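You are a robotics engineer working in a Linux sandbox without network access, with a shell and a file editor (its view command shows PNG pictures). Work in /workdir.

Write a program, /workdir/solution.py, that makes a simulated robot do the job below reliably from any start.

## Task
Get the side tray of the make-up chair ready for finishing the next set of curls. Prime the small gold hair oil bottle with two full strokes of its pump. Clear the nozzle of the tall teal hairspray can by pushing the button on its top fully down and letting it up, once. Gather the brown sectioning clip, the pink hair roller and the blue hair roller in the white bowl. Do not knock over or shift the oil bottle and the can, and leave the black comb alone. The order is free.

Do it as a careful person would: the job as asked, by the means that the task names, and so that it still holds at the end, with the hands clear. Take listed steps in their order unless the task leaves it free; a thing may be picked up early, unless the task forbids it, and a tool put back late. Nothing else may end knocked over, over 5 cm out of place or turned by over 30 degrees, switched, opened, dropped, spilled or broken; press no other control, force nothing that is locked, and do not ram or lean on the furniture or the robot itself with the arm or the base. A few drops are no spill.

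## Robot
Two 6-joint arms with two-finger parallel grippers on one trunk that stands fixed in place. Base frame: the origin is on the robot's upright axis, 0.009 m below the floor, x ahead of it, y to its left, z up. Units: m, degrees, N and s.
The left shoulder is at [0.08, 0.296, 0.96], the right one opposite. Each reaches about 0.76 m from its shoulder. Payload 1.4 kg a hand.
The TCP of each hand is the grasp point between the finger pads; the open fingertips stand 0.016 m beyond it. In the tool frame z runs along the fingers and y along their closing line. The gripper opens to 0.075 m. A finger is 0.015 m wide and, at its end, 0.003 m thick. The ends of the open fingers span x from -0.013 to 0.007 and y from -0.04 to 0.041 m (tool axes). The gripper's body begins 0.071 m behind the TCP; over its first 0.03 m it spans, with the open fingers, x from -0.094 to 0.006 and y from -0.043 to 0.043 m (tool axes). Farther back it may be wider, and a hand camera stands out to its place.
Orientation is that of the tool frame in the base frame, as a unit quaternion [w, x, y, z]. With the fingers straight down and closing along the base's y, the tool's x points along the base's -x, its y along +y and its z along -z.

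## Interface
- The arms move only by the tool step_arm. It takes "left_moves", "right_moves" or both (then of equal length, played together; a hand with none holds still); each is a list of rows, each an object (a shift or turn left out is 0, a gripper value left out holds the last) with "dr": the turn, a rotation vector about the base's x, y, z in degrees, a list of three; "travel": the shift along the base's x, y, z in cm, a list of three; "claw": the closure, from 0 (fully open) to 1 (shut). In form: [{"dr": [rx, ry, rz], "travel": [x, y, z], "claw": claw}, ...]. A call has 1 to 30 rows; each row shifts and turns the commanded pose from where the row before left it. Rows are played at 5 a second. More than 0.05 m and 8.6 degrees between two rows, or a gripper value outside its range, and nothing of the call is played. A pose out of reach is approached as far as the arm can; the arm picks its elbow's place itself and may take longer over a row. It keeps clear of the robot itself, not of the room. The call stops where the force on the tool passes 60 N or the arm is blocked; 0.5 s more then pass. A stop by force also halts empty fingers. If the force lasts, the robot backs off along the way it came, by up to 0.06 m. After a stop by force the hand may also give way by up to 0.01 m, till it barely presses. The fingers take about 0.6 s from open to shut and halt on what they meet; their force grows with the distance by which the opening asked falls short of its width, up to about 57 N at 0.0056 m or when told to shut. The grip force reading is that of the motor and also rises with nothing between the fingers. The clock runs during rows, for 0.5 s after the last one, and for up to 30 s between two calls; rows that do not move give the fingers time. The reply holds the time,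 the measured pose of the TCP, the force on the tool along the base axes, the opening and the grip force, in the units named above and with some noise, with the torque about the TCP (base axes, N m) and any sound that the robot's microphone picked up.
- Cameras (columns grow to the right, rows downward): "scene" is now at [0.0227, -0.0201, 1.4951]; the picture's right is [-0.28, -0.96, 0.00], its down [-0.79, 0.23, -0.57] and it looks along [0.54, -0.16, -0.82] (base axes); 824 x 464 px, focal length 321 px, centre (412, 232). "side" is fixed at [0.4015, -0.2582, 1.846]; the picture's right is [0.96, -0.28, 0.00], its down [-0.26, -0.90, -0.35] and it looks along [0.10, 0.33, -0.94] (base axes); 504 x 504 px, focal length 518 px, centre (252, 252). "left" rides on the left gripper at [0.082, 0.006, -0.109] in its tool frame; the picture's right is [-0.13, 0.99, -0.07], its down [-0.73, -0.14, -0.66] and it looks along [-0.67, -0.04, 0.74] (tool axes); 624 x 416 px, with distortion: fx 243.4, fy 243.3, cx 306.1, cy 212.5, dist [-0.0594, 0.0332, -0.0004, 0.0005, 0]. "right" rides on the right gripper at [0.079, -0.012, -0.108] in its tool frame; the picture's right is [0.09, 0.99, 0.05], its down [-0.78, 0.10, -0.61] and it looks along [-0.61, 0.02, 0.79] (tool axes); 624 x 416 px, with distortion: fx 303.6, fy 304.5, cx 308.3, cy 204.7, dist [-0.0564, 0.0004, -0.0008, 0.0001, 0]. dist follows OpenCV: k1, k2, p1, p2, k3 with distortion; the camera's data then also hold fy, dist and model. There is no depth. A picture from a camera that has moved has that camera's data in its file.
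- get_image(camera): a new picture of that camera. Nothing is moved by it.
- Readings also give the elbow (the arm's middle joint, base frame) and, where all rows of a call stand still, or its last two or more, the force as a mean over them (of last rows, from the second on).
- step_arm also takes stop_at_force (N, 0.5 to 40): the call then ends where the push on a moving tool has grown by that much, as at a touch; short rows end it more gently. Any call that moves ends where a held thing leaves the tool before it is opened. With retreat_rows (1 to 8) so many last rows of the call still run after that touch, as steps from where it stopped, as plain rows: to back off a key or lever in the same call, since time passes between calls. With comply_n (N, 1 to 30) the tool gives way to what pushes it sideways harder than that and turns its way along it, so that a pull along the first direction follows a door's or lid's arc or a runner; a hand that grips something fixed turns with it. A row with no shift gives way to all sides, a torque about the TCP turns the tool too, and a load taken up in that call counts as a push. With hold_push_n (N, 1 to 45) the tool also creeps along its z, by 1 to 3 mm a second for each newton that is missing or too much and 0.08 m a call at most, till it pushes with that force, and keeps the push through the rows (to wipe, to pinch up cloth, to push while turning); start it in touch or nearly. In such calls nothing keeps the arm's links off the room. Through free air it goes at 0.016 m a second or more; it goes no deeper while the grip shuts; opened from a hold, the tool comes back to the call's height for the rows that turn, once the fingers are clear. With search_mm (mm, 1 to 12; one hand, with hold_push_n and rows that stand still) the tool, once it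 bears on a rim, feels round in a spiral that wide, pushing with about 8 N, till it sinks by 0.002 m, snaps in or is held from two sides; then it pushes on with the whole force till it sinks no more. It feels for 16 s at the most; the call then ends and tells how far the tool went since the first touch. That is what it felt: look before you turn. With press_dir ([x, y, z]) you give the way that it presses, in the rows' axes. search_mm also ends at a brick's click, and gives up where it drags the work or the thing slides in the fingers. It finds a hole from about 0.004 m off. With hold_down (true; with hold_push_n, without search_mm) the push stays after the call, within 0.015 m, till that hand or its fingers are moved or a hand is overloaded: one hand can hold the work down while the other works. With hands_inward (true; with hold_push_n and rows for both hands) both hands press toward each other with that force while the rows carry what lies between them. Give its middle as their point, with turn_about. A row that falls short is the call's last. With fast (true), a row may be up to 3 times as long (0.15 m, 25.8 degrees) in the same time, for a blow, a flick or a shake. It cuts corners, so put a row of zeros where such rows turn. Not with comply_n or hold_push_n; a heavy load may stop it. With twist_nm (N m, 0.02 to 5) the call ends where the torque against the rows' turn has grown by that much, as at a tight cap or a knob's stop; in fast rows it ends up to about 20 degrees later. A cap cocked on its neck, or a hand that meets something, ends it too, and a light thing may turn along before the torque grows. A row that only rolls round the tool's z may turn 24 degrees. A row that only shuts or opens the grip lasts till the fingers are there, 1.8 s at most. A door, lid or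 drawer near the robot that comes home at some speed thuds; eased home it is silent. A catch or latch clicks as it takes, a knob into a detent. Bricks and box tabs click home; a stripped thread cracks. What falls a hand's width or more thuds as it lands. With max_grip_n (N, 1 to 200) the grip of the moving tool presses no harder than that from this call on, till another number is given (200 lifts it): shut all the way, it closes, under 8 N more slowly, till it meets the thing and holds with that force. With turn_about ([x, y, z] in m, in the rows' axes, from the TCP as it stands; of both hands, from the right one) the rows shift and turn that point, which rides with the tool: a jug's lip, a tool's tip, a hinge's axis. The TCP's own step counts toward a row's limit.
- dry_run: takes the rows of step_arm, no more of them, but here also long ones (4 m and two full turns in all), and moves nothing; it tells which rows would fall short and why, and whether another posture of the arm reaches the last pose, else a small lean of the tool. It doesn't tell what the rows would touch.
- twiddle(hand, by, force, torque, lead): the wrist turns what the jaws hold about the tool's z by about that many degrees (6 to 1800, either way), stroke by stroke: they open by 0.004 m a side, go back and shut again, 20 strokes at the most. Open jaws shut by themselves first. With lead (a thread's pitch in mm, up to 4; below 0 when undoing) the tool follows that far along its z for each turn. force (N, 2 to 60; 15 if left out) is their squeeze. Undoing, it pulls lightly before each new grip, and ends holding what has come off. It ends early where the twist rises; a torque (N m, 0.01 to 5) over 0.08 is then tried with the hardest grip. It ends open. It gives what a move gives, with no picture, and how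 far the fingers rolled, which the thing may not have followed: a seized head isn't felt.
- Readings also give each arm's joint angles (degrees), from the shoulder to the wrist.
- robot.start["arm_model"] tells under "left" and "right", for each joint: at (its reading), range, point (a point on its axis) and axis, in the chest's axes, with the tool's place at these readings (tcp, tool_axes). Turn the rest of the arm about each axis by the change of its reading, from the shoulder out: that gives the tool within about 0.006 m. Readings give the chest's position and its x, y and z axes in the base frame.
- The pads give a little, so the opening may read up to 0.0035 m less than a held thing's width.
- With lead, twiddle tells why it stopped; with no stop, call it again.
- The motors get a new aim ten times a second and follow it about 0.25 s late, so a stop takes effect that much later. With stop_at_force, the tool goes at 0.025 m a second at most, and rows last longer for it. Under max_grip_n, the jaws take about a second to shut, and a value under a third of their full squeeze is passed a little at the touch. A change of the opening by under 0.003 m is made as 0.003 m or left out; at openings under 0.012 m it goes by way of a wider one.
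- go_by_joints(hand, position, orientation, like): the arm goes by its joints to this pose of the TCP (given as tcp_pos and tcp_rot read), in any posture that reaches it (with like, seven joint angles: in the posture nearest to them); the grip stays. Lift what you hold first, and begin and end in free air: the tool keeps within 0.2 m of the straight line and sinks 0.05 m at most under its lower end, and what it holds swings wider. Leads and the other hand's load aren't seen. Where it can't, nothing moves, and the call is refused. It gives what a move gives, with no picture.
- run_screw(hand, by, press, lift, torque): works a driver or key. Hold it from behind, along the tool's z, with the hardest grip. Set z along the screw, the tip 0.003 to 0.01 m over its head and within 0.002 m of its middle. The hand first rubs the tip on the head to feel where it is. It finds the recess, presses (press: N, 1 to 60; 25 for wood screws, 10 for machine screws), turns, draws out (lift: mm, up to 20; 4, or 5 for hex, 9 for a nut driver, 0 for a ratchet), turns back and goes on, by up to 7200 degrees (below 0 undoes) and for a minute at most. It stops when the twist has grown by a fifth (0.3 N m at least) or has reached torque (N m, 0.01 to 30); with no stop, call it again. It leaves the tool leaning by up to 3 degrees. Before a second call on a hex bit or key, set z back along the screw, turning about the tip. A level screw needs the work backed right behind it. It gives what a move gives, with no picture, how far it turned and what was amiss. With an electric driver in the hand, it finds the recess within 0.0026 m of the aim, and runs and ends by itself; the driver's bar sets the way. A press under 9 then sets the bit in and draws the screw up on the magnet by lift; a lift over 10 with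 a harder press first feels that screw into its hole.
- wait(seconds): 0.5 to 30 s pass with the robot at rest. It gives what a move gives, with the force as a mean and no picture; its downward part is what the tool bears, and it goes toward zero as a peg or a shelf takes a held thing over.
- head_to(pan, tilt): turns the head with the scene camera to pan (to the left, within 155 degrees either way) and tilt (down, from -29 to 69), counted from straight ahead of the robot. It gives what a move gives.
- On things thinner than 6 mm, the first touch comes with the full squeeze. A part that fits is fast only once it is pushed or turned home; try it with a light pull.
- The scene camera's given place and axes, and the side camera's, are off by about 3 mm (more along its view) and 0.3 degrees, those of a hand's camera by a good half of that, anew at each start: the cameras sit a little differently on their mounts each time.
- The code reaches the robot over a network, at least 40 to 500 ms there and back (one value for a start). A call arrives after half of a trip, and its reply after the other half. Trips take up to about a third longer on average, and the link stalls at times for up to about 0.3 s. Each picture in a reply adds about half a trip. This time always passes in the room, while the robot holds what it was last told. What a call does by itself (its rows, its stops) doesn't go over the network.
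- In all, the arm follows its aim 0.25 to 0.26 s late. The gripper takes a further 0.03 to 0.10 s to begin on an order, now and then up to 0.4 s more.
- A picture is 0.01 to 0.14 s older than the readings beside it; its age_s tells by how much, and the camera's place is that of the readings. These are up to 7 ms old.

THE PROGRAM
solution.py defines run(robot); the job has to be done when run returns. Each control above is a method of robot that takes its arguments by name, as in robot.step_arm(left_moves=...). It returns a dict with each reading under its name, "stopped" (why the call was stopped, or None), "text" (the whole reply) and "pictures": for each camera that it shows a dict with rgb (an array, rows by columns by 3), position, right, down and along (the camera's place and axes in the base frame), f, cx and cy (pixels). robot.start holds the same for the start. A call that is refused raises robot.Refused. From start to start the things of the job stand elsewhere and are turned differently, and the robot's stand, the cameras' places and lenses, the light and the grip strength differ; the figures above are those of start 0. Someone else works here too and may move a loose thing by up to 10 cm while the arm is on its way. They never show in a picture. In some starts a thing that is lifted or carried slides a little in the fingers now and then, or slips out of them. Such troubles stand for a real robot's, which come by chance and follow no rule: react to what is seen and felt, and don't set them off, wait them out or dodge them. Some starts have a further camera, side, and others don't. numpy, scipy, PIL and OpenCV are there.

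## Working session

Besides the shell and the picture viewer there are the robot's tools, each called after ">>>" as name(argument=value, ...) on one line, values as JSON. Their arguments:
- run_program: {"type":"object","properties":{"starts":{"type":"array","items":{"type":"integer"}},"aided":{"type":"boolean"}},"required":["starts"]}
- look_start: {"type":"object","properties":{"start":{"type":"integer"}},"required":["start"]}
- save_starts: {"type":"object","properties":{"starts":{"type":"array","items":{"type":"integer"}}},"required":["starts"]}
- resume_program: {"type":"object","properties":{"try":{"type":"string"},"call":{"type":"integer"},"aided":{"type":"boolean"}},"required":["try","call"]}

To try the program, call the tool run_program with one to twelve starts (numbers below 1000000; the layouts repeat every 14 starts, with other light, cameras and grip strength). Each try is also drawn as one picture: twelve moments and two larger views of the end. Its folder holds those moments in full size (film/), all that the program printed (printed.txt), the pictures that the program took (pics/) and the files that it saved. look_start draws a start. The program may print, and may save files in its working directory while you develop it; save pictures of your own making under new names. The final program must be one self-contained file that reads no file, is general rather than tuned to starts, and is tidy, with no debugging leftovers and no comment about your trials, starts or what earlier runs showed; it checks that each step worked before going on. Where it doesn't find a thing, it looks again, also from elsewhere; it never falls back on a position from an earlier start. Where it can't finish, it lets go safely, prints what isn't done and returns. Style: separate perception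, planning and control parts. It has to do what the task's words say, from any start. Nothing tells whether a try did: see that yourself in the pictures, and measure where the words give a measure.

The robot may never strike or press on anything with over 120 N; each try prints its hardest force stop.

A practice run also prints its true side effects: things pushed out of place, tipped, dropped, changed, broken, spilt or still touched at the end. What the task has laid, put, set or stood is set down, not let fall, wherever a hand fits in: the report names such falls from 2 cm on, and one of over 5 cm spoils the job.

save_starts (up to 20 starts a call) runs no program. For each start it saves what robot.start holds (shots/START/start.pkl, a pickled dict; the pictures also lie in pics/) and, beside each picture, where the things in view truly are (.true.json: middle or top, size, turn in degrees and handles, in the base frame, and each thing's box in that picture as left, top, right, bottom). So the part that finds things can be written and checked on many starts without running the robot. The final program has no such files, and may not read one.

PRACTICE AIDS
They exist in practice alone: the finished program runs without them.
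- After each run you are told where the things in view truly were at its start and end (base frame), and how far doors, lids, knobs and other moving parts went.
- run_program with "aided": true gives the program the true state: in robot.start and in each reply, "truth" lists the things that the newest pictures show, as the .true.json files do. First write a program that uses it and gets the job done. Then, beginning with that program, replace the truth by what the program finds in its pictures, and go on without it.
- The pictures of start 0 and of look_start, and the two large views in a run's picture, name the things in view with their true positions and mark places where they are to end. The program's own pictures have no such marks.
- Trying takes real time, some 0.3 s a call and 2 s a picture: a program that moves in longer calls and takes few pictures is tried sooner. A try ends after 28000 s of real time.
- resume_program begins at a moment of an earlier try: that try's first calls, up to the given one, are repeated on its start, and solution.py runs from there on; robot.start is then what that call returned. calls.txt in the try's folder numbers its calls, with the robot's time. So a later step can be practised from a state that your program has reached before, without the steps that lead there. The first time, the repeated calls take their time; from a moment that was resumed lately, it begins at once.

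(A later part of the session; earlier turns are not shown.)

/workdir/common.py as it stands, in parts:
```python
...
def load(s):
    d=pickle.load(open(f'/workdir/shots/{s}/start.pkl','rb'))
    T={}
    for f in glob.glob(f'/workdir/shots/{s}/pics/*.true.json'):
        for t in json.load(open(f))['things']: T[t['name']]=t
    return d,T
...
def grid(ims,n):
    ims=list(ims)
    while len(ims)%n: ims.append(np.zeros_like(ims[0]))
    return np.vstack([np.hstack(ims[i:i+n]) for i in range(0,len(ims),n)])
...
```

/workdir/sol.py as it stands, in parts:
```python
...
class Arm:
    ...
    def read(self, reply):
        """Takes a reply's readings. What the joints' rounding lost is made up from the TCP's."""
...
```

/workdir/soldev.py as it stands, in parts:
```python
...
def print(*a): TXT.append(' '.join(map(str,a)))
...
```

```bash
cd /workdir && cat exp/lock.py; cat exp/dev.py; cat tx.py ov.py dv.sh pv.sh; ls runs | tail -30; ls runs/034_start42
```

```text
import sys
body='''
CFG=%s
class Done(Exception): pass
def work(self,plunger):
    if plunger is not PUMP: raise Done
    tilt,F,N=CFG['tilt'],CFG['F'],CFG['N']
    arm, plan = self.approach(plunger.kind, lambda planner: planner.press(plunger))
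    R=plan.target.rotation;rnd=np.random.default_rng(int(REC.start['right_tcp_pos'][0]*1e4))
    H=turn(UP,bearing(R[:,2]));off=np.zeros(3)
    over=lambda th:Pose(plunger.top_of(th)+HOVER*UP-R@plan.contact+H@off,R)
    self.line_up(arm,BOTTLE,lambda s:over(s).shifted(.35*(plan.lookout.position-plan.target.position)),.004)
    print('tilt %%.0f'%%(np.arccos(-R[2,2])/DEG),(arm.joints/DEG).round(),'grip',REC.last[arm.side+'_finger_force'])
    for n in range(N):
        off=np.array(CFG['offs'][n%%len(CFG['offs'])]+(0,))/1000
        self.line_up(arm,BOTTLE,over,.002)
        arm.relax();p=Push(arm,plan.contact)
        o=lambda th:(arm.pose.to_base(plan.contact[None])[0]-plunger.top_of(th))
        p.touch_down(o(self.scene.things[BOTTLE])[2])
        p.rise_to(min(p.most_lasting,F-5),.004);t=o(self.look_at(arm,BOTTLE))@H*1000;l0=arm.aim-arm.joints
        top=p.bear_down(F,.007);l1=arm.aim-arm.joints;now=REC.T['oil pump']['now']
        t2=o(self.look_at(arm,BOTTLE))@H*1000
        p.let_up(HOVER);b=REC.T['hair oil bottle']
        print(f's{n} F{top:.0f}',t[:2].round(1),t2[:2].round(1),'pen %%.1f roll %%.2f %%.2f'%%(-t2[2]-now*1000,l0[5]/l0[4],l1[5]/l1[4]),'tilt',b['tilt'])
        if b['tilt']>2: raise Done
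    raise Done
Job.work=work
_do=Job.do
def do(s):
    try:_do(s)
    except Done: pass
Job.do=do;Job.undone=lambda s:[]
'''%sys.argv[1]
s=open('/workdir/soldev.py').read()
cfg=eval(sys.argv[1])
s=s.replace('np.arange(15, 70, 3) * DEG, [-1, 1])',f"np.arange(15, {cfg['tilt']+1}, 3) * DEG, [-1, 1])")
open('/workdir/solution.py','w').write(s+body)


# ---- development wrapper
import pickle, time
np.set_printoptions(suppress=True,linewidth=250)
LOG=[];_run=run;_print=print;TXT=[]
def print(*a): TXT.append(' '.join(map(str,a)))
class Rec:
    def __init__(s,r): s.r=r; s.start=r.start; s.Refused=r.Refused; LOG.append(('start',{},r.start)); s.last=dict(r.start); s.T={t['name']:t for t in r.start.get('truth',[])}
    def __getattr__(s,n):
        f=getattr(s.r,n)
        def g(**k):
            o=f(**k); LOG.append((n,k,o)); s.last.update(o); s.T.update({t['name']:t for t in o.get('truth',[])})
            return o
        return g
SHORT={CAN:'can',BOTTLE:'bot',BOWL:'bowl',BLUE_ROLLER:'blue',PINK_ROLLER:'pink',CLIP:'clip',TRAY:'tray'}
TN={CAN:'teal hairspray button',BOTTLE:'hair oil bottle',BOWL:'tint bowl',BLUE_ROLLER:'medium hair roller',PINK_ROLLER:'small hair roller',CLIP:'sectioning clip'}
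def overlay(view,things,name):
    im=view.rgb[:,:,::-1].astype(np.uint8).copy()
    cv2.drawContours(im,cv2.findContours(view.covered,cv2.RETR_LIST,1)[0],-1,(0,0,255))
    for t in things:
        _,px,_,_,sh=traced(view,t,things)
        for p in px[sh]: cv2.circle(im,tuple(np.rint(p*8).astype(int).tolist()),6,(0,255,0),-1,cv2.LINE_AA,3)
    cv2.putText(im,name,(5,18),0,.6,(0,255,255),2);cv2.imwrite(f'o_{name}.jpg',im)
def wrap(cls,name,after):
    f=getattr(cls,name)
    def g(*a,**k):
        t=time.process_time();o=f(*a,**k);after(o,time.process_time()-t,*a,**k);return o
    g.__name__=name;setattr(cls,name,g)
def _learn(o,dt,eye,view,scene):
    v=view.placed(*eye.camera());ts=[*scene.things.values(),scene.tray]
    print(f'  #{len(LOG)-1} look {eye.side[0]} t={REC.last["clock"]:.0f} err',(eye.error[:6]/DEG).round(1),(eye.error[6:]*1000).round(),' '.join('%s %.2f/%.1f'%(SHORT[t.kind],*edge_score(v,t,ts,2)) for t in ts if edge_score(v,t,ts,2)[1]>.1),'miss',[SHORT[k] for k in scene.missing],f'{dt:.1f}s')
    overlay(v,ts,f'{len(LOG)-1:03d}')
wrap(HandEye,'learn',_learn)
STATES=[];_l2=HandEye.learn
def _dump(eye,scene): return dict(eye={k:(tuple(v) if isinstance(v,Pose) else copy.copy(v)) for k,v in vars(eye).items()},things={SHORT[t.kind]:(t.position,t.yaw,t.scale,scene.doubts[t.kind]) for t in [*scene.things.values(),scene.tray]},missing=[SHORT[k] for k in scene.missing])
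def _l3(eye,view,scene):
    b=_dump(eye,scene);o=_l2(eye,view,scene);STATES.append((len(LOG)-1,np.packbits(view.covered),b,_dump(eye,scene)));return o
HandEye.learn=_l3
_st=search_tray
def search_tray(view,kind,*a,**k):
    t=time.process_time();o=_st(view,kind,*a,**k);tr=REC.T.get(TN[kind])
    if o[0] is not None: print(f'  search {SHORT[kind]} {o[1]:.2f} at',o[0].position.round(3),f'{o[0].yaw/DEG:.0f}','true',tr and (tr['centre'],tr.get('yaw')),f'{time.process_time()-t:.1f}s');return o
def _choose(p,dt,job,*a):
    pl=job.planner(p.side);R=p.target.rotation
    print(f'plan {p.side} cost {p.cost:.2f} at',p.target.position.round(3),f'tilt {np.arccos(-R[2,2].clip(-1,1))/DEG:.0f} q',(pl.eye.joints_for(p.target)/DEG).round(),f'{dt:.1f}s')
wrap(Job,'choose',_choose)
wrap(Arm,'settle',lambda o,dt,arm,pose,*a,**k:print(f'   #{len(LOG)-1} settle',((arm.pose.position-pose.position)*1000).round(1),'trim',(arm.trim/DEG).round(1),'F',REC.last.get(arm.side+'_mean force')))
wrap(Arm,'set_opening',lambda o,dt,arm,w:print(f'   #{len(LOG)-1} opening {w:.3f} ->',arm.opening,REC.last[arm.side+'_finger_force'],arm.held and REC.T.get(TN[arm.held.kind],{}).get('centre')))
def _push(o,dt,p,f,*a):
    print(f'   #{len(LOG)-1} push {f:.1f}{"*%.2f"%o if o else ""}/{p.most_lasting:.0f},{p.most_passing:.0f} F',REC.last.get(p.arm.side+'_mean force'),'lag',((p.arm.aim-p.arm.joints)/DEG).round(1),[(REC.T[n]['now'],REC.T[n]['handles'][0]) for n in ['oil pump' if p.arm.pose.position[2]<.97 else 'teal hairspray button'] if n in REC.T])
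wrap(Push,'touch_down',_push);wrap(Push,'let_up',_push);wrap(Push,'rise_to',_push);wrap(Push,'bear_down',_push)
wrap(Push,'nod',lambda o,dt,p,d:print(f'   #{len(LOG)-1} nod {(p.arm.pose.position[2]-d)*1000:.1f} {o[1]/DEG:.2f}'))
wrap(Arm,'back_off',lambda o,dt,a:print(f'   #{len(LOG)-1} back_off'))
ONLY=None
if ONLY=='press': Job.gather=lambda s,k:None
if ONLY=='gather': Job.work=lambda s,p:s.strokes[p].extend([True]*p.strokes)
def _at(th,dt,job,arm,kind):
    if kind in (CAN,BOTTLE):
        off=arm.pose.to_base((FINGER_TIP*(1,-np.sign(arm.pose.rotation[2,1]),1))[None])[0]-th.to_base((PUMP if kind is BOTTLE else BUTTON).top*UP[None])[0]
        print('     tip',(off@turn(UP,bearing(arm.pose.rotation[:,2]))*1000).round(1),f'scale {th.scale:.3f}')
wrap(Job,'look_at',_at)
def run(robot):
    global REC
    REC=Rec(robot)
    try: _run(REC)
    finally:
        pickle.dump(STATES,open('states.pkl','wb'));pickle.dump(LOG,open('log.pkl','wb'));open('dev.txt','w').write('\n'.join(TXT)+'\n')
        _print('\n'.join(t[:160] for t in TXT if not t.startswith((' ','plan'))))
import pickle,sys,re
L=pickle.load(open(f'runs/{sys.argv[1]}/log.pkl','rb'))
for i in map(int,sys.argv[2:]):
    n,k,o=L[i]
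    print(i,n,len(k.get('right_moves',k.get('left_moves',[]))),'stopped=',o['stopped'])
    print('   ',' | '.join(l for l in o['text'].split('\n') if not l.startswith(('left_','chest','head'))) [:900])
import sys,glob,cv2
from common import grid
d=glob.glob(f'/workdir/runs/{sys.argv[1]}*')[0]
fs=[f'{d}/o_{int(n):03d}.jpg' for n in sys.argv[2:]] or sorted(glob.glob(d+'/o_*.jpg'))
ims=[cv2.imread(f) for f in fs]
n=2 if len(ims)<=6 else 3 if len(ims)<=12 else 5
if n==5: ims=[cv2.resize(i,None,fx=.6,fy=.6,interpolation=cv2.INTER_AREA) for i in ims]
cv2.imwrite('/workdir/v/a.png',grid(ims,n))
#!/bin/bash
# dv.sh run from to
sed -n "${2:-1},${3:-9999}p" /workdir/runs/$1/dev.txt | sed -E 's/ +/ /g; s/ [0-9.]+s$//; s/ miss \[\]//; s/ trim \[[^]]*\]//; s/\[ /[/g' | cut -c1-200
#!/bin/bash
for r in "$@"; do echo "== $r"; grep -E "push|tip|^[a-oq-z]" /workdir/runs/$r/dev.txt | sed -E 's/ +/ /g; s/\[ /[/g; s/ scale.*//' | awk '/push/{printf "\n%s",$0;next}{printf " |%s",$0}' | cut -c1-220; echo; done
027_start25
027_start27
028_start28
028_start29
028_start31
028_start32
028_start33
028_start34
028_start35
028_start36
028_start37
028_start38
029_start36
030_start36
031_start31
031_start35
031_start36
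031_start38
031_start39
031_start40
031_start41
031_start42
031_start43
031_start44
032_start42
033_start28
033_start42
033_start43
034_start42
034_start43
calls.txt
dev.txt
film
film.png
log.pkl
o_003.jpg
o_005.jpg
o_008.jpg
o_014.jpg
o_019.jpg
o_021.jpg
o_028.jpg
o_032.jpg
o_037.jpg
o_039.jpg
o_041.jpg
o_044.jpg
o_047.jpg
o_049.jpg
o_052.jpg
o_055.jpg
o_057.jpg
o_060.jpg
o_063.jpg
o_065.jpg
o_068.jpg
o_071.jpg
o_073.jpg
o_076.jpg
pics
printed.txt
solution.py
states.pkl
```

```bash
cd /workdir && cat runs/034_start42/printed.txt; ./dv.sh 034_start42 1 60; head -50 runs/034_start42/calls.txt | cut -c1-200
```

```text
tilt 57 [  4.  61.  41.  32. -38.  60.] grip 25.3
s0 F43 [ 0.4 -1.7] [ 0.4 -1.8] pen 1.1 roll -0.37 -0.32 tilt 0
work: stopped in row 7 (right hand): the force on the tool passed its limit at 224 N (the readings are from after the stop); the commanded pose is now the measu
work: the gold hair oil bottle is not where it was
work: the gold hair oil bottle is not where it was
work: the gold hair oil bottle is not where it was
work: the gold hair oil bottle is not where it was
work: the gold hair oil bottle is not where it was
The tray is ready.
 search can 0.85 at [0.696 -0.045 0.784] 0 true ([0.703, -0.042, 1.014], None)
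 search bot 0.82 at [0.673 -0.107 0.784] 0 true ([0.68, -0.105, 0.836], 127.0)
 search bowl 0.94 at [0.572 0.014 0.784] -0 true ([0.579, 0.017, 0.808], 97.0)
 search blue 0.93 at [0.411 0.118 0.802] 98 true ([0.419, 0.121, 0.795], 97.0)
 search pink 0.91 at [0.468 0.06 0.798] 97 true ([0.475, 0.063, 0.791], 97.0)
plan right cost 6.61 at [0.666 -0.118 0.936] tilt 57 q [4. 65. 38. 33. -40. 57.]
plan right cost 0.74 at [0.474 0.006 0.951] tilt 21 q [41. 48. 44. 67. 5. -33.]
 #3 look r t=13 err [0.4 -1.8 1.5 -0.4 -0.1 -0.5] [-2. -2. -2.] can 0.65/0.3 bot 0.65/0.4 bowl 0.98/1.0 blue 0.94/1.0 pink 0.94/1.0 tray 0.98/0.6 miss ['clip']
plan right cost 7.75 at [0.668 -0.117 0.935] tilt 57 q [4. 67. 35. 33. -39. 59.]
 #5 look r t=21 err [-0.2 -1.9 1.6 -0.1 -0.6 -1.3] [-3. -2. -1.] can 0.89/0.9 bot 0.84/1.0 bowl 0.54/0.3 tray 0.71/0.4 miss ['clip']
plan right cost 7.97 at [0.669 -0.116 0.935] tilt 57 q [5. 66. 37. 31. -38. 61.]
 #7 settle [1. 0.1 1. ] F [-12.6, -0.89, -0.77]
 #8 look r t=26 err [-0.5 -1.8 1.5 0. -0.7 -1.4] [-3. -2. -1.] can 0.88/1.0 bot 0.83/1.0 bowl 0.36/0.2 tray 0.64/0.4 miss ['clip']
 tip [-13.9 1.3 21.5] scale 0.992
tilt 57 [4. 61. 41. 32. -38. 60.] grip 25.3
 #13 settle [-0.3 -0.3 3.1] F [-1.49, -0.56, -0.86]
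 #14 look r t=35 err [-0.5 -1.5 1.1 0.3 -0.9 -1.5] [-4. -2. -2.] can 0.87/1.0 bot 0.85/1.0 bowl 0.24/0.1 tray 0.56/0.3 miss ['clip']
 tip [-0.2 -1.4 12. ] scale 0.993
 #17 nod -0.7 0.00
 #17 push 0.0/21,41 F [2.74, -0.12, 1.1] lag [0.1 -0.2 1.8 -1.1 0.1 -0.1] [(-0.0, [0.68, -0.105, 0.917])]
 #18 push 20.9/21,41 F [0.96, 0.1, 20.89] lag [0. 9.4 5.4 14.2 11.5 -4.3] [(0.0022, [0.679, -0.104, 0.915])]
 #19 look r t=46 err [-0.4 -1.6 1.2 -0.1 -0.9 -1.4] [-3. -2. -2.] can 0.85/1.0 bot 0.84/0.8 bowl 0.39/0.2 tray 0.58/0.3 miss ['clip']
 tip [0.4 -1.7 -3.4] scale 0.992
 #20 push 43.0*43.00/21,41 F [-1.24, 0.02, 12.5] lag [0.3 5.7 3.3 9.1 8. -2.6] [(-0.0, [0.679, -0.104, 0.917])]
 #21 look r t=50 err [-0.4 -1.5 1.2 0.1 -0.9 -1.5] [-4. -2. -2.] can 0.84/1.0 bot 0.84/0.9 bowl 0.39/0.2 tray 0.57/0.3 miss ['clip']
 tip [0.4 -1.8 -1.1] scale 0.992
 #25 nod 1.6 -0.66
 #25 push 0.0/21,41 F [-0.23, -0.18, -0.4] lag [0.2 -0.7 2.1 -1.6 0.1 0.1] [(-0.0, [0.681, -0.104, 0.917])]
s0 F43 [0.4 -1.7] [0.4 -1.8] pen 1.1 roll -0.37 -0.32 tilt 0
 #27 settle [0.6 0.1 -0.4] F [0.19, 0.12, -0.96]
 #28 look r t=63 err [-0.5 -1.6 1.3 0.1 -1. -1.5] [-4. -1. -2.] can 0.86/1.0 bot 0.85/0.9 bowl 0.33/0.2 tray 0.60/0.3 miss ['clip']
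 tip [-3.7 0.9 9.2] scale 0.992
 #30 nod -2.1 0.92
 #30 push 0.0/21,40 F [-2.13, -0.4, 1.46] lag [0. 0.9 0. 0.6 0.1 -0.1] [(-0.0, [0.681, -0.104, 0.917])]
 #31 push 20.8/21,40 F [1.74, 0.11, 21.71] lag [0. 9.9 5.6 15.6 11.7 -4.7] [(0.0025, [0.681, -0.104, 0.915])]
 #32 look r t=72 err [-0.4 -1.6 1.1 -0. -1. -1.4] [-4. -1. -2.] can 0.85/1.0 bot 0.84/0.8 bowl 0.29/0.2 tray 0.56/0.3 miss ['clip']
 tip [-0.5 -1.1 -3.7] scale 0.991
 #34 back_off
work: stopped in row 7 (right hand): the force on the tool passed its limit at 224 N (the readings are from after the stop); the commanded pose is now the measured one
plan right cost 8.17 at [0.67 -0.116 0.935] tilt 57 q [5. 67. 35. 32. -37. 61.]
 #37 look r t=81 err [-0.7 -1.6 1.1 0.1 -1. -1.4] [-4. -2. -2.] can 0.88/1.0 bot 0.49/1.0 bowl 0.51/0.3 tray 0.68/0.4 miss ['clip']
plan right cost 0.98 at [0.572 -0.114 0.929] tilt 30 q [18. 55. 40. 61. -15. -29.]
 #39 look r t=87 err [-0.3 -1.9 1. 0.1 -0.6 -1.2] [-4. -2. -4.] can 0.40/0.2 bot 0.48/0.5 bowl 0.89/0.9 blue 0.95/1.0 pink 0.94/1.0 tray 0.94/0.8 miss ['clip']
plan right cost 9.60 at [0.668 -0.105 0.935] tilt 57 q [30. 67. 36. 31. 38. -59.]
 #41 look r t=92 err [0.1 -1.9 1.3 -0.1 -0.6 -1.1] [-4. -3. -3.] can 0.64/0.4 bot 0.51/1.0 bowl 0.97/0.6 tray 0.60/0.3 miss ['clip']
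plan right cost 8.75 at [0.668 -0.104 0.935] tilt 57 q [30. 67. 35. 32. 38. -59.]
 #43 settle [0.9 0.4 2.4] F [-2.2, -0.39, 0.25]
 #44 look r t=97 err [0.3 -1.8 1.4 -0.3 -0.6 -1.1] [-4. -3. -3.] can 0.87/0.5 bot 0.50/1.0 bowl 0.93/0.5 tray 0.49/0.3 miss ['clip']
work: the gold hair oil bottle is not where it was
plan right cost 0.89 at [0.543 -0.068 0.934] tilt 33 q [33. 43. 64. 43. 13. -45.]
 #47 look r t=102 err [0.1 -1.9 1.3 -0.2 -0.5 -0.9] [-4. -3. -3.] can 0.90/0.8 bot 0.47/1.0 bowl 0.96/0.8 blue 0.95/1.0 pink 0.92/1.0 tray 0.96/0.7 miss ['clip']
plan right cost 9.60 at [0.67 -0.1 0.935] tilt 57 q [30. 67. 35. 31. 37. -60.]
 #49 look r t=106 err [0.3 -2. 1.2 0.1 -0.9 -1.1] [-4. -3. -3.] can 0.59/0.3 bot 0.53/1.0 bowl 0.97/0.6 tray 0.60/0.3 miss ['clip']
plan right cost 9.21 at [0.67 -0.101 0.935] tilt 57 q [30. 67. 36. 31. 38. -60.]
 #51 settle [0.5 0.1 -1.5] F [-6.16, -3.14, -0.04]
 #52 look r t=110 err [0.3 -1.8 1.2 -0. -0.7 -1.2] [-3. -3. -3.] can 0.90/0.5 bot 0.48/1.0 bowl 0.93/0.5 tray 0.48/0.3 miss ['clip']
work: the gold hair oil bottle is not where it was
plan right cost 0.89 at [0.543 -0.068 0.934] tilt 33 q [33. 42. 64. 43. 13. -45.]
 #55 look r t=116 err [0.1 -2. 1.2 -0.1 -0.5 -0.9] [-3. -3. -3.] can 0.89/0.8 bot 0.50/1.0 bowl 0.96/0.8 blue 0.94/1.0 pink 0.94/0.9 tray 0.96/0.7 miss ['clip']
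plan right cost 9.35 at [0.67 -0.1 0.935] tilt 57 q [30. 67. 35. 31. 37. -60.]
1 8.3 s step_arm
2 12.9 s step_arm
3 13.0 s get_image
4 21.2 s step_arm
5 21.4 s get_image
6 24.4 s step_arm
7 25.9 s step_arm
8 26.0 s get_image
9 28.5 s step_arm
10 30.0 s step_arm
11 31.7 s step_arm
12 33.4 s step_arm
13 34.9 s step_arm
14 35.1 s get_image
15 37.0 s step_arm
16 38.8 s step_arm
17 40.5 s step_arm
18 45.6 s step_arm
19 45.8 s get_image
20 49.7 s step_arm
21 49.9 s get_image
22 54.1 s step_arm
23 55.9 s step_arm
24 57.6 s step_arm
25 59.3 s step_arm
26 61.0 s step_arm
27 62.7 s step_arm
28 62.9 s get_image
29 64.8 s step_arm
30 66.5 s step_arm
31 71.6 s step_arm
32 71.8 s get_image
33 74.3 s step_arm
34 75.3 s go_by_joints
35 77.2 s step_arm
36 80.9 s step_arm
37 81.0 s get_image
38 86.7 s step_arm
39 86.9 s get_image
40 92.2 s step_arm
41 92.5 s get_image
42 95.3 s step_arm
43 96.8 s step_arm
44 97.0 s get_image
45 99.7 s step_arm
46 102.4 s step_arm
47 102.6 s get_image
48 105.9 s step_arm
49 106.2 s get_image
50 108.9 s step_arm
```

```bash
cd /workdir && python tx.py 034_start42 31 33 34 && python ov.py 034_start42 28 32 37 41; python - <<'E'
import pickle
L=pickle.load(open('runs/034_start42/log.pkl','rb'))
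for i in (31,33,34,35,37):
    for t in L[i][2].get('truth',[]):
        if 'oil' in t['name']: print(i,{k:v for k,v in t.items() if k not in('box',)})
E
```

```text
31 step_arm 22 stopped= None
    clock: 71.6 | right_tcp_pos: [0.6744, -0.1137, 0.9111] | right_tcp_rot: [0.137, 0.308, 0.834, 0.438] | right_contact_force: [1.6, 0.3, 22.3] | right_mean force: [1.74, 0.11, 21.71] | right_ft_torque: [0.08, -0.21, -0.11] | right_grip_width: 0.0 | right_finger_force: 25.4 | right_joint angles: [5.2, 67.8, 0.0, 36.2, 32.3, 53.3, 60.8] | right_elbow: [0.3231, -0.2761, 1.0601] | right joints allow a turn about the tool's z of: [60.0, -180.0]
33 step_arm 13 stopped= stopped in row 7 (right hand): the force on the tool passed its limit at 224 N (the readings are from after the stop); the commanded pose is now the measured one
    clock: 74.3 | right_tcp_pos: [0.6399, -0.142, 0.8003] | right_tcp_rot: [0.071, 0.368, 0.872, 0.315] | right_contact_force: [-6.6, 1.3, 3.2] | right_ft_torque: [-0.03, -0.05, 0.07] | right_grip_width: 0.0 | right_finger_force: 25.3 | right_joint angles: [4.7, 73.2, 0.0, 40.5, 39.8, 62.1, 57.1] | right_elbow: [0.3321, -0.278, 1.037] | right joints allow a turn about the tool's z of: [60.0, -180.0] | stops so far: 1, the hardest at 224 N | stopped in row 7 (right hand): the force on the tool passed its limit at 224 N (the readings are from after the stop); the commanded pose is now the measured one
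34 go_by_joints 0 stopped= None
    clock: 75.3 | right_tcp_pos: [0.6518, -0.142, 0.8521] | right_tcp_rot: [0.109, 0.356, 0.867, 0.332] | right_contact_force: [9.7, 0.7, -0.9] | right_ft_torque: [-0.15, 0.04, 0.01] | right_grip_width: 0.0 | right_finger_force: 24.9 | right_joint angles: [4.6, 68.0, 0.0, 40.4, 40.1, 62.5, 57.2] | right_elbow: [0.3239, -0.2791, 1.0592] | stops so far: 1, the hardest at 224 N
31 {'name': 'oil pump', 'centre': [0.683, -0.102, 0.905], 'handles': [[0.681, -0.104, 0.915]], 'moves': 'slides', 'axis': [0.0, 0.0, -1.0], 'now': 0.0025, 'shut_open': [0.0, 0.007]}
31 {'name': 'hair oil bottle', 'centre': [0.681, -0.104, 0.836], 'size': [0.046, 0.046, 0.118], 'yaw': 127.0, 'tilt': 0, 'foot_top_z': [0.777, 0.895]}
33 {'name': 'oil pump', 'centre': [0.71, -0.095, 0.908], 'handles': [[0.708, -0.096, 0.917]], 'moves': 'slides', 'axis': [0.0, 0.0, -1.0], 'now': -0.0, 'shut_open': [0.0, 0.007]}
33 {'name': 'hair oil bottle', 'centre': [0.708, -0.096, 0.836], 'size': [0.046, 0.046, 0.118], 'yaw': 106.0, 'tilt': 0, 'foot_top_z': [0.777, 0.895]}
34 {'name': 'oil pump', 'centre': [0.71, -0.095, 0.908], 'handles': [[0.708, -0.096, 0.917]], 'moves': 'slides', 'axis': [0.0, 0.0, -1.0], 'now': -0.0, 'shut_open': [0.0, 0.007]}
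34 {'name': 'hair oil bottle', 'centre': [0.708, -0.096, 0.836], 'size': [0.046, 0.046, 0.118], 'yaw': 106.0, 'tilt': 0, 'foot_top_z': [0.777, 0.895]}
35 {'name': 'oil pump', 'centre': [0.71, -0.095, 0.908], 'handles': [[0.708, -0.096, 0.917]], 'moves': 'slides', 'axis': [0.0, 0.0, -1.0], 'now': -0.0, 'shut_open': [0.0, 0.007]}
35 {'name': 'hair oil bottle', 'centre': [0.708, -0.096, 0.836], 'size': [0.046, 0.046, 0.118], 'yaw': 106.0, 'tilt': 0, 'foot_top_z': [0.777, 0.895]}
37 {'name': 'oil pump', 'centre': [0.71, -0.095, 0.908], 'handles': [[0.708, -0.096, 0.917]], 'moves': 'slides', 'axis': [0.0, 0.0, -1.0], 'now': -0.0, 'shut_open': [0.0, 0.007]}
37 {'name': 'hair oil bottle', 'centre': [0.708, -0.096, 0.836], 'size': [0.046, 0.046, 0.118], 'yaw': 106.0, 'tilt': 0, 'foot_top_z': [0.777, 0.895]}
```

View /workdir/v/a.png

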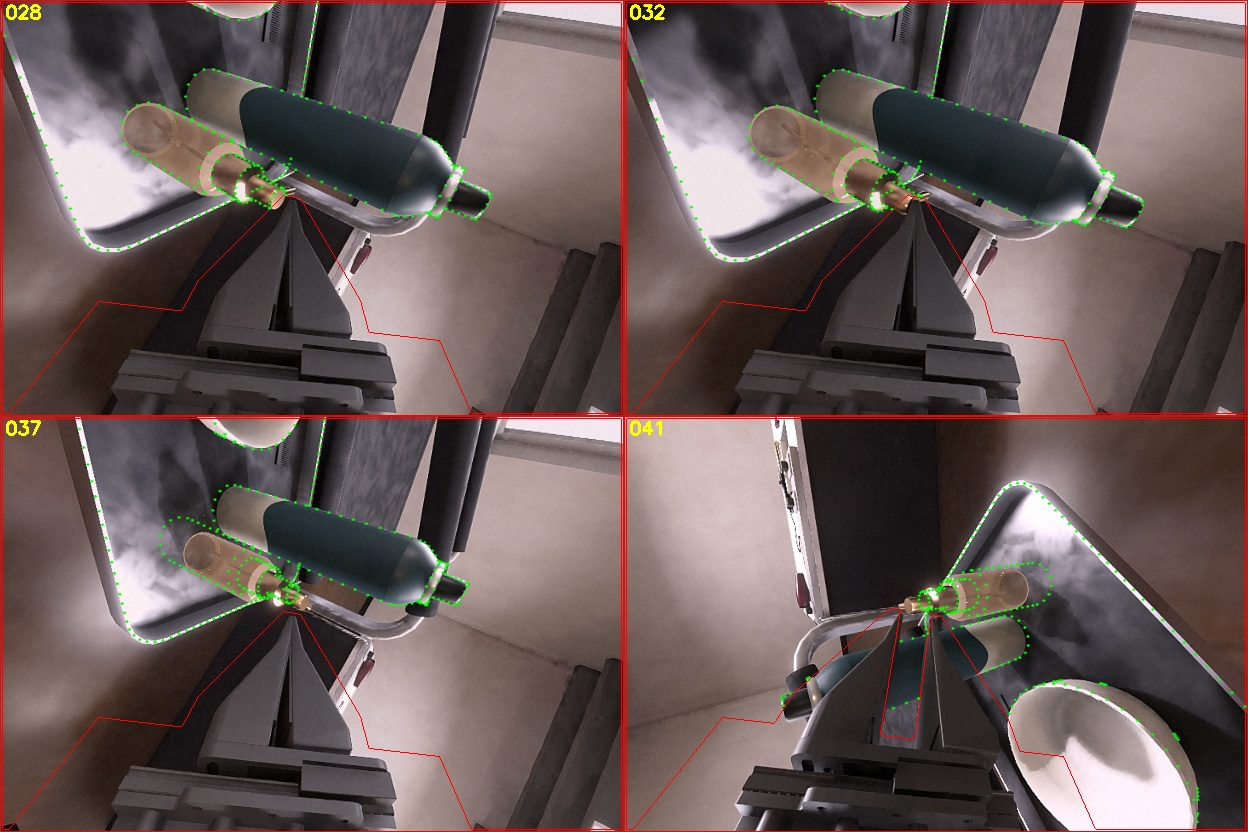

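```bash
cd /workdir && for r in 033_start28 033_start42 033_start43 034_start43; do echo == $r; head -8 runs/$r/printed.txt | cut -c1-150; done; python - <<'E'
import pickle,re
for r in ['031_start42','032_start42','033_start43','034_start43']:
    L=pickle.load(open(f'runs/{r}/log.pkl','rb'))
    t=open(f'runs/{r}/dev.txt').read()
    idx=[int(m) for m in re.findall(r'#(\d+) push [\d.]+\*',t)]
    print(r,idx)
    for i0 in idx[:3]:
        for i in range(i0-2,min(i0+5,len(L))):
            n,k,o=L[i]
            if n=='step_arm':
                T={t['name']:t for t in o.get('truth',[])}
                b=T.get('hair oil bottle',{});p=T.get('oil pump',{})
                print('  ',i,o['right_grip_width'],o['right_finger_force'],o.get('right_mean force'),o['right_tcp_pos'],b.get('centre'),b.get('tilt'),b.get('yaw'),p.get('now'),[l for l in o['text'].split('\n') if not l.startswith(('left','right','chest','head','clock'))])
E
```

```text
== 033_start28
tilt 69 [  2.  66.  41.  20. -53.  60.] grip 0.0
s0 F41 [-1.9  1. ] [-1.8  1. ] pen -0.2 roll -0.39 -0.39 tilt 0
work: stopped in row 11 (right hand): the arm was blocked (hand on something outside); the commanded pose is now the measured one
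tilt 69 [  2.  66.  42.  17. -51.  63.] grip 0.1
s0 F41 [-0.9 -0.1] [-0.8 -0.2] pen -0.1 roll -0.43 -0.39 tilt 0
s1 F41 [ 0.5 -1.9] [ 0.6 -2. ] pen 0.5 roll -0.42 -0.38 tilt 8
The tray is ready.
== 033_start42
tilt 69 [  2.  66.  42.  19. -52.  61.] grip 25.3
s0 F41 [-1.4  1.6] [-1.3  1.6] pen 1.1 roll -0.36 -0.51 tilt 17
The tray is ready.
== 033_start43
tilt 69 [-15.  52.  68.  10. -56.  51.] grip 0.1
s0 F41 [-2.5  0.3] [-2.7  0.4] pen 0.1 roll -0.36 -0.37 tilt 0
s1 F41 [-0.1 -1.1] [-0.2 -1.2] pen -0.0 roll -0.39 -0.37 tilt 0
s2 F41 [-0.7 -0.7] [-0.9 -0.5] pen -0.0 roll -0.39 -0.37 tilt 0
s3 F41 [ 2.2 -2.3] [ 2.  -2.1] pen 0.4 roll -0.39 -0.34 tilt 8
The tray is ready.
== 034_start43
tilt 57 [-13.  49.  63.  26. -43.  49.] grip 0.0
s0 F43 [-0.8 -0.4] [-0.6 -0.4] pen 0.3 roll -0.34 -0.31 tilt 8
The tray is ready.
031_start42 [26, 40]
   24 0.0 25.0 [-3.34, 0.29, 22.32] [0.6753, -0.113, 0.9086] [0.681, -0.104, 0.836] 0 127.0 0.0026 []
   26 0.0 24.9 [2.64, 0.37, 17.62] [0.6762, -0.1131, 0.9133] [0.681, -0.104, 0.836] 0 127.0 0.0011 []
   27 0.0 25.0 [5.5, 0.26, -0.9] [0.6757, -0.112, 0.9243] [0.679, -0.104, 0.836] 0 127.0 -0.0 []
   28 0.0 25.4 [0.97, 0.0, -1.6] [0.6762, -0.1113, 0.931] [0.679, -0.104, 0.836] 0 127.0 -0.0 []
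   29 0.0 25.2 [-5.56, -0.06, -0.72] [0.6772, -0.1121, 0.9357] [0.679, -0.104, 0.836] 0 127.0 -0.0 []
   38 0.0 25.5 [2.44, 0.56, 23.3] [0.6762, -0.1121, 0.9082] [0.681, -0.103, 0.836] 0 127.0 0.0029 []
   40 0.0 24.8 [-0.39, 0.67, 19.9] [0.6772, -0.1128, 0.9106] [0.681, -0.103, 0.836] 0 127.0 0.0017 []
   41 0.0 26.1 [10.58, -0.05, -0.73] [0.6738, -0.1112, 0.9248] [0.682, -0.104, 0.838] 4 127.0 -0.0 []
   42 0.0 26.5 [-10.16, -0.31, -2.41] [0.6754, -0.1134, 0.9251] [0.702, -0.103, 0.841] 18 126.0 -0.0 []
   43 0.0 26.3 [-5.85, -0.29, -3.13] [0.6765, -0.1138, 0.9283] [0.703, -0.105, 0.843] 18 126.0 -0.0 []
   44 0.0 26.4 [6.08, -0.09, -3.16] [0.6765, -0.1139, 0.9267] [0.704, -0.105, 0.842] 18 126.0 -0.0 []Traceback (most recent call last):
  File "<stdin>", line 3, in <module>
FileNotFoundError: [Errno 2] No such file or directory: 'runs/032_start42/log.pkl'
```

```bash
cd /workdir && python - <<'E'
import pickle,re
for r in ['033_start43','034_start43']:
    L=pickle.load(open(f'runs/{r}/log.pkl','rb'))
    t=open(f'runs/{r}/dev.txt').read()
    idx=[int(m) for m in re.findall(r'#(\d+) push [\d.]+\*',t)]
    print(r,idx)
    for i0 in idx[-2:]:
        for i in range(i0-3,min(i0+5,len(L))):
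            n,k,o=L[i]
            if n=='step_arm':
                T={t['name']:t for t in o.get('truth',[])}
                b=T.get('hair oil bottle',{});p=T.get('oil pump',{})
                print('  ',i,o['right_grip_width'],o['right_finger_force'],o.get('right_mean force'),o['right_tcp_pos'],b.get('centre'),b.get('tilt'),b.get('yaw'),p.get('now'),p.get('handles'),p.get('centre'))
E
python - <<'E'
import pickle,cv2,numpy as np
from common import grid
L=pickle.load(open('/workdir/runs/031_start42/log.pkl','rb'))
ims=[]
for i in range(30,60):
    n,k,o=L[i]
    if n=='get_image' and k['camera']=='right':
        im=o['pictures']['right']['rgb'][160:250,235:345,::-1]
        im=cv2.resize(im,None,fx=5,fy=5,interpolation=cv2.INTER_CUBIC);cv2.putText(im,str(i),(5,18),0,.6,(0,255,255),2);ims.append(im)
cv2.imwrite('/workdir/v/a.png',grid(ims[:6],3))
E
```

```text
033_start43 [17, 46, 63, 83]
   60 0.0007 0.1 [-1.73, 0.28, 1.73] [0.6497, -0.2874, 0.9206] [0.656, -0.28, 0.836] 0 127.0 -0.0 [[0.656, -0.28, 0.917]] [0.658, -0.278, 0.907]
   61 0.0 0.1 [1.67, -0.36, 25.37] [0.6474, -0.2884, 0.8973] [0.656, -0.28, 0.836] 0 127.0 0.007 [[0.656, -0.28, 0.91]] [0.658, -0.278, 0.9]
   63 0.0 0.0 [-0.79, 0.41, 22.0] [0.6481, -0.2887, 0.9029] [0.656, -0.28, 0.836] 0 127.0 0.0069 [[0.656, -0.28, 0.91]] [0.658, -0.278, 0.9]
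   65 0.001 0.2 [1.04, -0.41, -2.06] [0.6495, -0.2873, 0.9219] [0.655, -0.279, 0.836] 0 127.0 -0.0 [[0.655, -0.279, 0.917]] [0.657, -0.278, 0.907]
   66 0.001 0.1 [4.1, -1.46, -1.41] [0.6499, -0.2873, 0.9215] [0.655, -0.279, 0.836] 0 127.0 -0.0 [[0.655, -0.279, 0.917]] [0.657, -0.278, 0.907]
   67 0.001 0.0 [2.95, -1.04, -1.68] [0.6499, -0.2876, 0.9255] [0.655, -0.279, 0.836] 0 127.0 -0.0 [[0.655, -0.279, 0.917]] [0.657, -0.278, 0.907]
   80 0.0007 0.0 [0.21, -0.14, 1.8] [0.6521, -0.2859, 0.9206] [0.655, -0.279, 0.836] 0 127.0 -0.0 [[0.655, -0.279, 0.917]] [0.657, -0.278, 0.907]
   81 0.0 0.0 [0.2, 0.78, 24.25] [0.649, -0.2872, 0.8974] [0.654, -0.279, 0.836] 0 127.0 0.007 [[0.654, -0.279, 0.91]] [0.656, -0.278, 0.9]
   83 0.0 0.0 [-2.27, 0.35, 21.39] [0.6499, -0.2863, 0.9028] [0.654, -0.279, 0.836] 0 128.0 0.0067 [[0.654, -0.279, 0.91]] [0.656, -0.278, 0.9]
   85 0.0007 0.1 [5.11, -1.35, -1.46] [0.653, -0.286, 0.9219] [0.66, -0.271, 0.838] 7 128.0 -0.0 [[0.656, -0.28, 0.918]] [0.658, -0.277, 0.908]
   86 0.0007 0.0 [3.05, -0.99, -1.38] [0.653, -0.286, 0.9219] [0.66, -0.271, 0.838] 7 128.0 -0.0 [[0.656, -0.28, 0.918]] [0.658, -0.277, 0.908]
   87 0.001 0.2 [4.09, -1.18, -2.55] [0.6517, -0.2861, 0.9223] [0.659, -0.271, 0.838] 7 127.0 -0.0 [[0.654, -0.279, 0.918]] [0.657, -0.277, 0.909]
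034_start43 [28]
   25 0.0007 0.1 [-5.91, 1.6, 0.83] [0.6502, -0.2861, 0.9238] [0.657, -0.281, 0.836] 0 127.0 -0.0 [[0.657, -0.281, 0.917]] [0.659, -0.279, 0.907]
   26 0.0 0.1 [1.71, 0.06, 25.05] [0.6466, -0.2884, 0.9034] [0.657, -0.28, 0.836] 0 127.0 0.007 [[0.657, -0.28, 0.91]] [0.659, -0.279, 0.9]
   28 0.0 0.1 [0.86, -0.19, 15.29] [0.6477, -0.2868, 0.9128] [0.656, -0.28, 0.836] 0 127.0 0.0035 [[0.656, -0.28, 0.913]] [0.658, -0.279, 0.903]
   30 0.001 0.1 [4.41, -1.42, -0.94] [0.6483, -0.2864, 0.9243] [0.655, -0.278, 0.836] 2 127.0 -0.0 [[0.655, -0.28, 0.917]] [0.657, -0.279, 0.907]
   31 0.001 0.2 [1.87, -0.57, -2.44] [0.6482, -0.2868, 0.9245] [0.655, -0.278, 0.836] 2 127.0 -0.0 [[0.655, -0.281, 0.917]] [0.657, -0.279, 0.908]
   32 0.0 40.2 [-1.93, 0.73, -0.37] [0.6472, -0.2878, 0.9243] [0.658, -0.275, 0.837] 5 127.0 -0.0 [[0.654, -0.282, 0.918]] [0.657, -0.279, 0.908]
```

View /workdir/v/a.png

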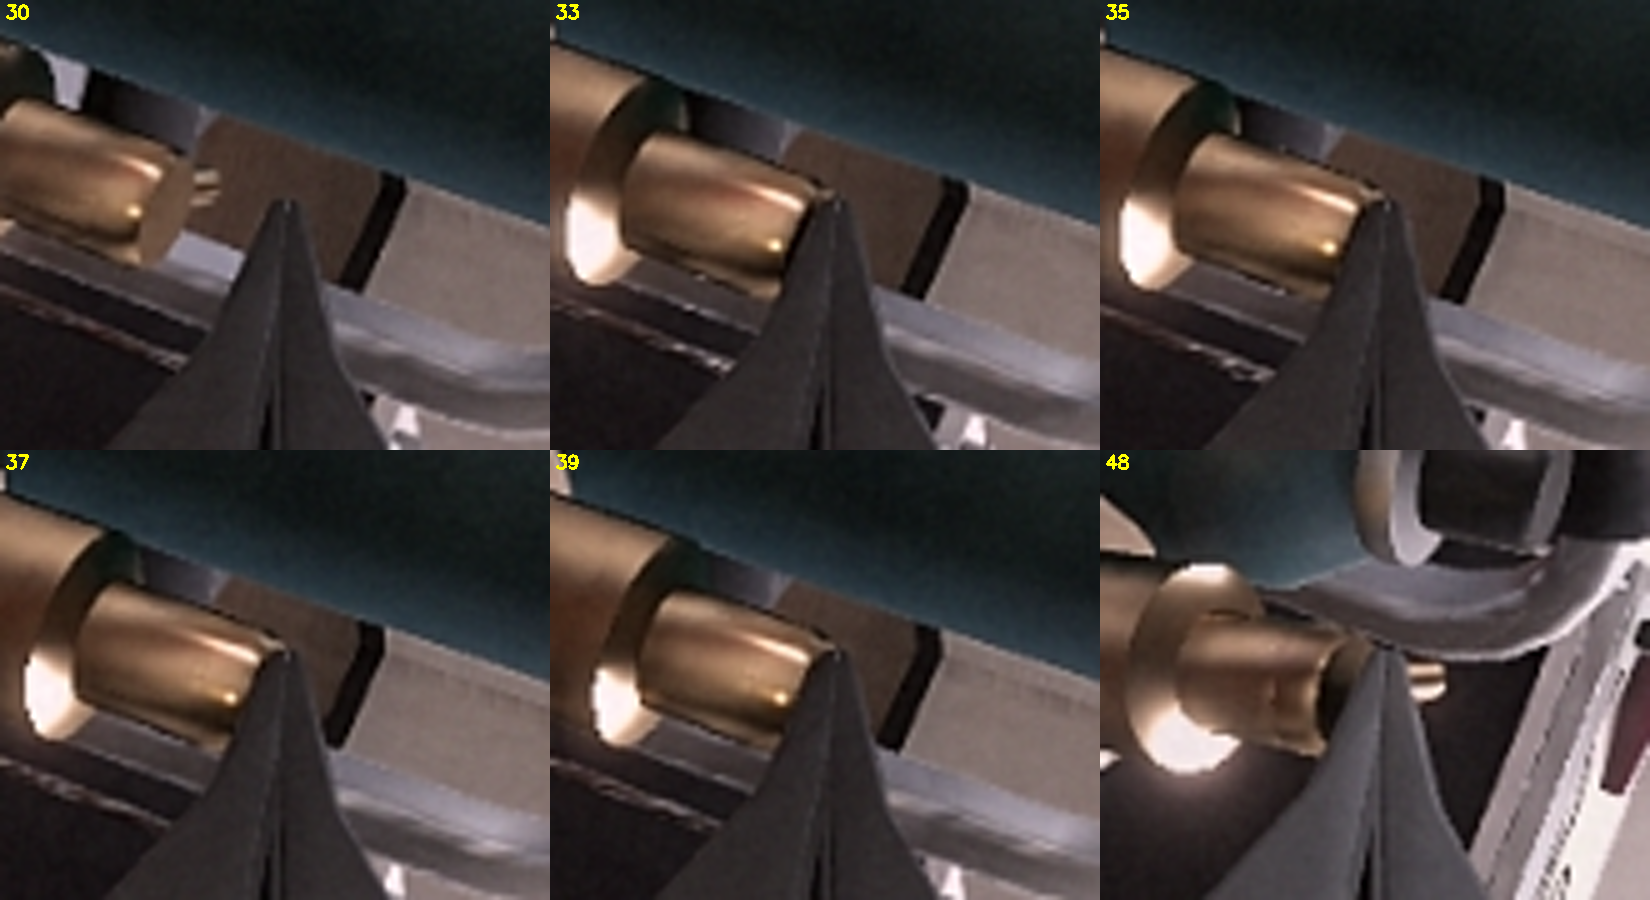

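```bash
cd /workdir && grep -n "FINGER_TIP\|FINGER_EDGE" src/*.py; cat t42.py; cat t21.py; cat common.py; cat ed.py
```

```text
src/12_arm_model.py:111:FINGER_TIP = np.array([0.0005, 0.003, 0.0167])
src/12_arm_model.py:112:FINGER_EDGE = np.array([(0, 0.0294, -0.045), (0.004, 0.0093, -0.0084), (0.0062, 0.003, 0.016),
src/25_scene.py:112:        lines = [along_lines(edge, 0.003) for edge in both_fingers(FINGER_EDGE, opening)]
src/30_planning.py:125:        contact = FINGER_TIP * xyz(1, -finger, 1)
from t14 import *
import sol,re
src=open('sol.py').read()
for s in (0,1,2,11):
  d,T=load(s);out=f'{s}'
  for tl in (45,51,57,63,69,75,81):
    g={};exec(src.replace('np.arange(15, 70, 3) * DEG, [-1, 1])',f'np.array([{tl}]) * DEG, [-1, 1])'),g)
    sol.Planner.press=types.FunctionType(g['Planner'].press.__code__,vars(sol)) if (types:=__import__('types')) else 0
    job=Job(R_(d));job.scene=truescene(T)
    try:p=job.choose(lambda P:P.press(PUMP),ARM_BASES)
    except Trouble: print(s,tl,'-');continue
    q=joints_at(p.side,p.target)
    print(s,f'{p.side[0]} c{p.cost:.1f} t{tl} F %.0f %.0f %.0f '%tuple(push_limits(p.side,q,0.,p.contact,JOINT_RESERVE))+str((q/DEG).round().astype(int).tolist()))
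from t14 import *
for s in range(14):
  d,T=load(s);job=Job(R_(d));job.scene=sc=truescene(T);out=f'{s}'
  for PL in (PUMP,BUTTON):
    t=time.time();p=job.choose(lambda P:P.press(PL),ARM_BASES);q=joints_at(p.side,p.target)
    out+=f' | {p.side[0]} c{p.cost:.1f} t{np.arccos(-p.target.rotation[2,2])/DEG:.0f} F %.0f %.0f %.0f '%tuple(push_limits(p.side,q,0.,p.contact,JOINT_RESERVE))+str((q/DEG).round().astype(int).tolist())+' g%.0f %.1fs'%(job.planner(p.side).clearance(q[None],0.,ignored=[PL.kind])[0]*1000,time.time()-t)
  print(out)
import pickle,json,glob,cv2,numpy as np
def load(s):
    d=pickle.load(open(f'/workdir/shots/{s}/start.pkl','rb'))
    T={}
    for f in glob.glob(f'/workdir/shots/{s}/pics/*.true.json'):
        for t in json.load(open(f))['things']: T[t['name']]=t
    return d,T
def proj(p,X):
    X=np.atleast_2d(np.array(X,float))-np.array(p['position'])
    x=X@np.array(p['right']);y=X@np.array(p['down']);z=X@np.array(p['along'])
    x=x/z;y=y/z
    if p.get('dist') is not None:
        k1,k2,p1,p2,k3=p['dist'];r=x*x+y*y;g=1+k1*r+k2*r*r+k3*r**3
        x,y=x*g+2*p1*x*y+p2*(r+2*x*x),y*g+p1*(r+2*y*y)+2*p2*x*y
    return np.stack([p['f']*x+p['cx'],p.get('fy',p['f'])*y+p['cy']],-1)
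def grid(ims,n):
    ims=list(ims)
    while len(ims)%n: ims.append(np.zeros_like(ims[0]))
    return np.vstack([np.hstack(ims[i:i+n]) for i in range(0,len(ims),n)])
def crop(im,c,w,h,k):
    M=np.array([[k,0,-k*(c[0]-w/2)],[0,k,-k*(c[1]-h/2)]],float)
    return cv2.warpAffine(im,M,(int(w*k),int(h*k)),flags=cv2.INTER_CUBIC)
def trayframe(T):
    b=np.array(T['tint bowl']['centre']);c=np.array(T['teal hairspray button']['centre']);m=np.array(T['medium hair roller']['centre'])
    o=np.array(T['hair oil bottle']['centre'])
    a=np.arctan2(*((c+o)/2-m)[1::-1])-np.radians(5.5)
    R=np.array([[np.cos(a),-np.sin(a),0],[np.sin(a),np.cos(a),0],[0,0,1]])
    return np.array([b[0],b[1],T['tint bowl']['foot_top_z'][0]]),R
def rect(p,O,R,z,ur,vr,res):
    u,v=np.meshgrid(np.arange(*ur,res),np.arange(vr[1],vr[0],-res))
    X=O+np.stack([u.ravel(),v.ravel(),np.full(u.size,z)],-1)@R.T
    m=proj(p,X).reshape(*u.shape,2).astype(np.float32)
    return cv2.remap(p['rgb'][:,:,::-1],m[...,0],m[...,1],cv2.INTER_CUBIC)
def pics(run):
    L=pickle.load(open(glob.glob(f'/workdir/runs/{run}*/log.pkl')[0],'rb'));out=[];last={}
    for n,k,o in L:
        if not isinstance(o,dict): continue
        last={**last,**o}
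        for c,p in o.get('pictures',{}).items(): out.append((c,p,dict(last)))
    return out
def tr(o): return {t['name']:t for t in o['truth']}
def circ(c,r,n=48):
    a=np.linspace(0,2*np.pi,n);return np.array(c)+np.stack([r*np.cos(a),r*np.sin(a),0*a],-1)
def draw(im,p,X,col=(0,255,0),k=1):
    X=np.array(X)
    if ((X-p['position'])@p['along']).min()<.01: return
    q=proj(p,X)
    if abs(q).max()>3000: return
    cv2.polylines(im,[np.round(((q+.5)*k-.5)*16).astype(np.int32)],False,col,1,cv2.LINE_AA,4)
def traytrue(T):
    O,R=trayframe(T);a=.036
    return O+R@[-.0017,.0275,0],R@np.array([[np.cos(a),-np.sin(a),0],[np.sin(a),np.cos(a),0],[0,0,1]])
import os
def allshots(): return sorted(int(x) for x in os.listdir('/workdir/shots'))
def cliptrue(T):
    c=T['sectioning clip'];a=np.radians(c['yaw'])
    return (np.array(c['centre'])+T['brown clip jaw']['centre'])/2,a
def sub(f,a,b):
    p='/workdir/'+f;s=open(p).read();assert s.count(a)==1,(f,s.count(a),a[:60]);open(p,'w').write(s.replace(a,b))
def between(f,a,b,new):
    p='/workdir/'+f;s=open(p).read();assert s.count(a)==1,(f,s.count(a),a);i=s.index(a);j=s.index(b,i+1) if b else len(s);open(p,'w').write(s[:i]+new+s[j:])
H,S,A,V,SC,P,C,T=['src/'+x for x in '00_head.py 10_shapes.py 12_arm_model.py 20_vision.py 25_scene.py 30_planning.py 40_control.py 50_task.py'.split()]
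```

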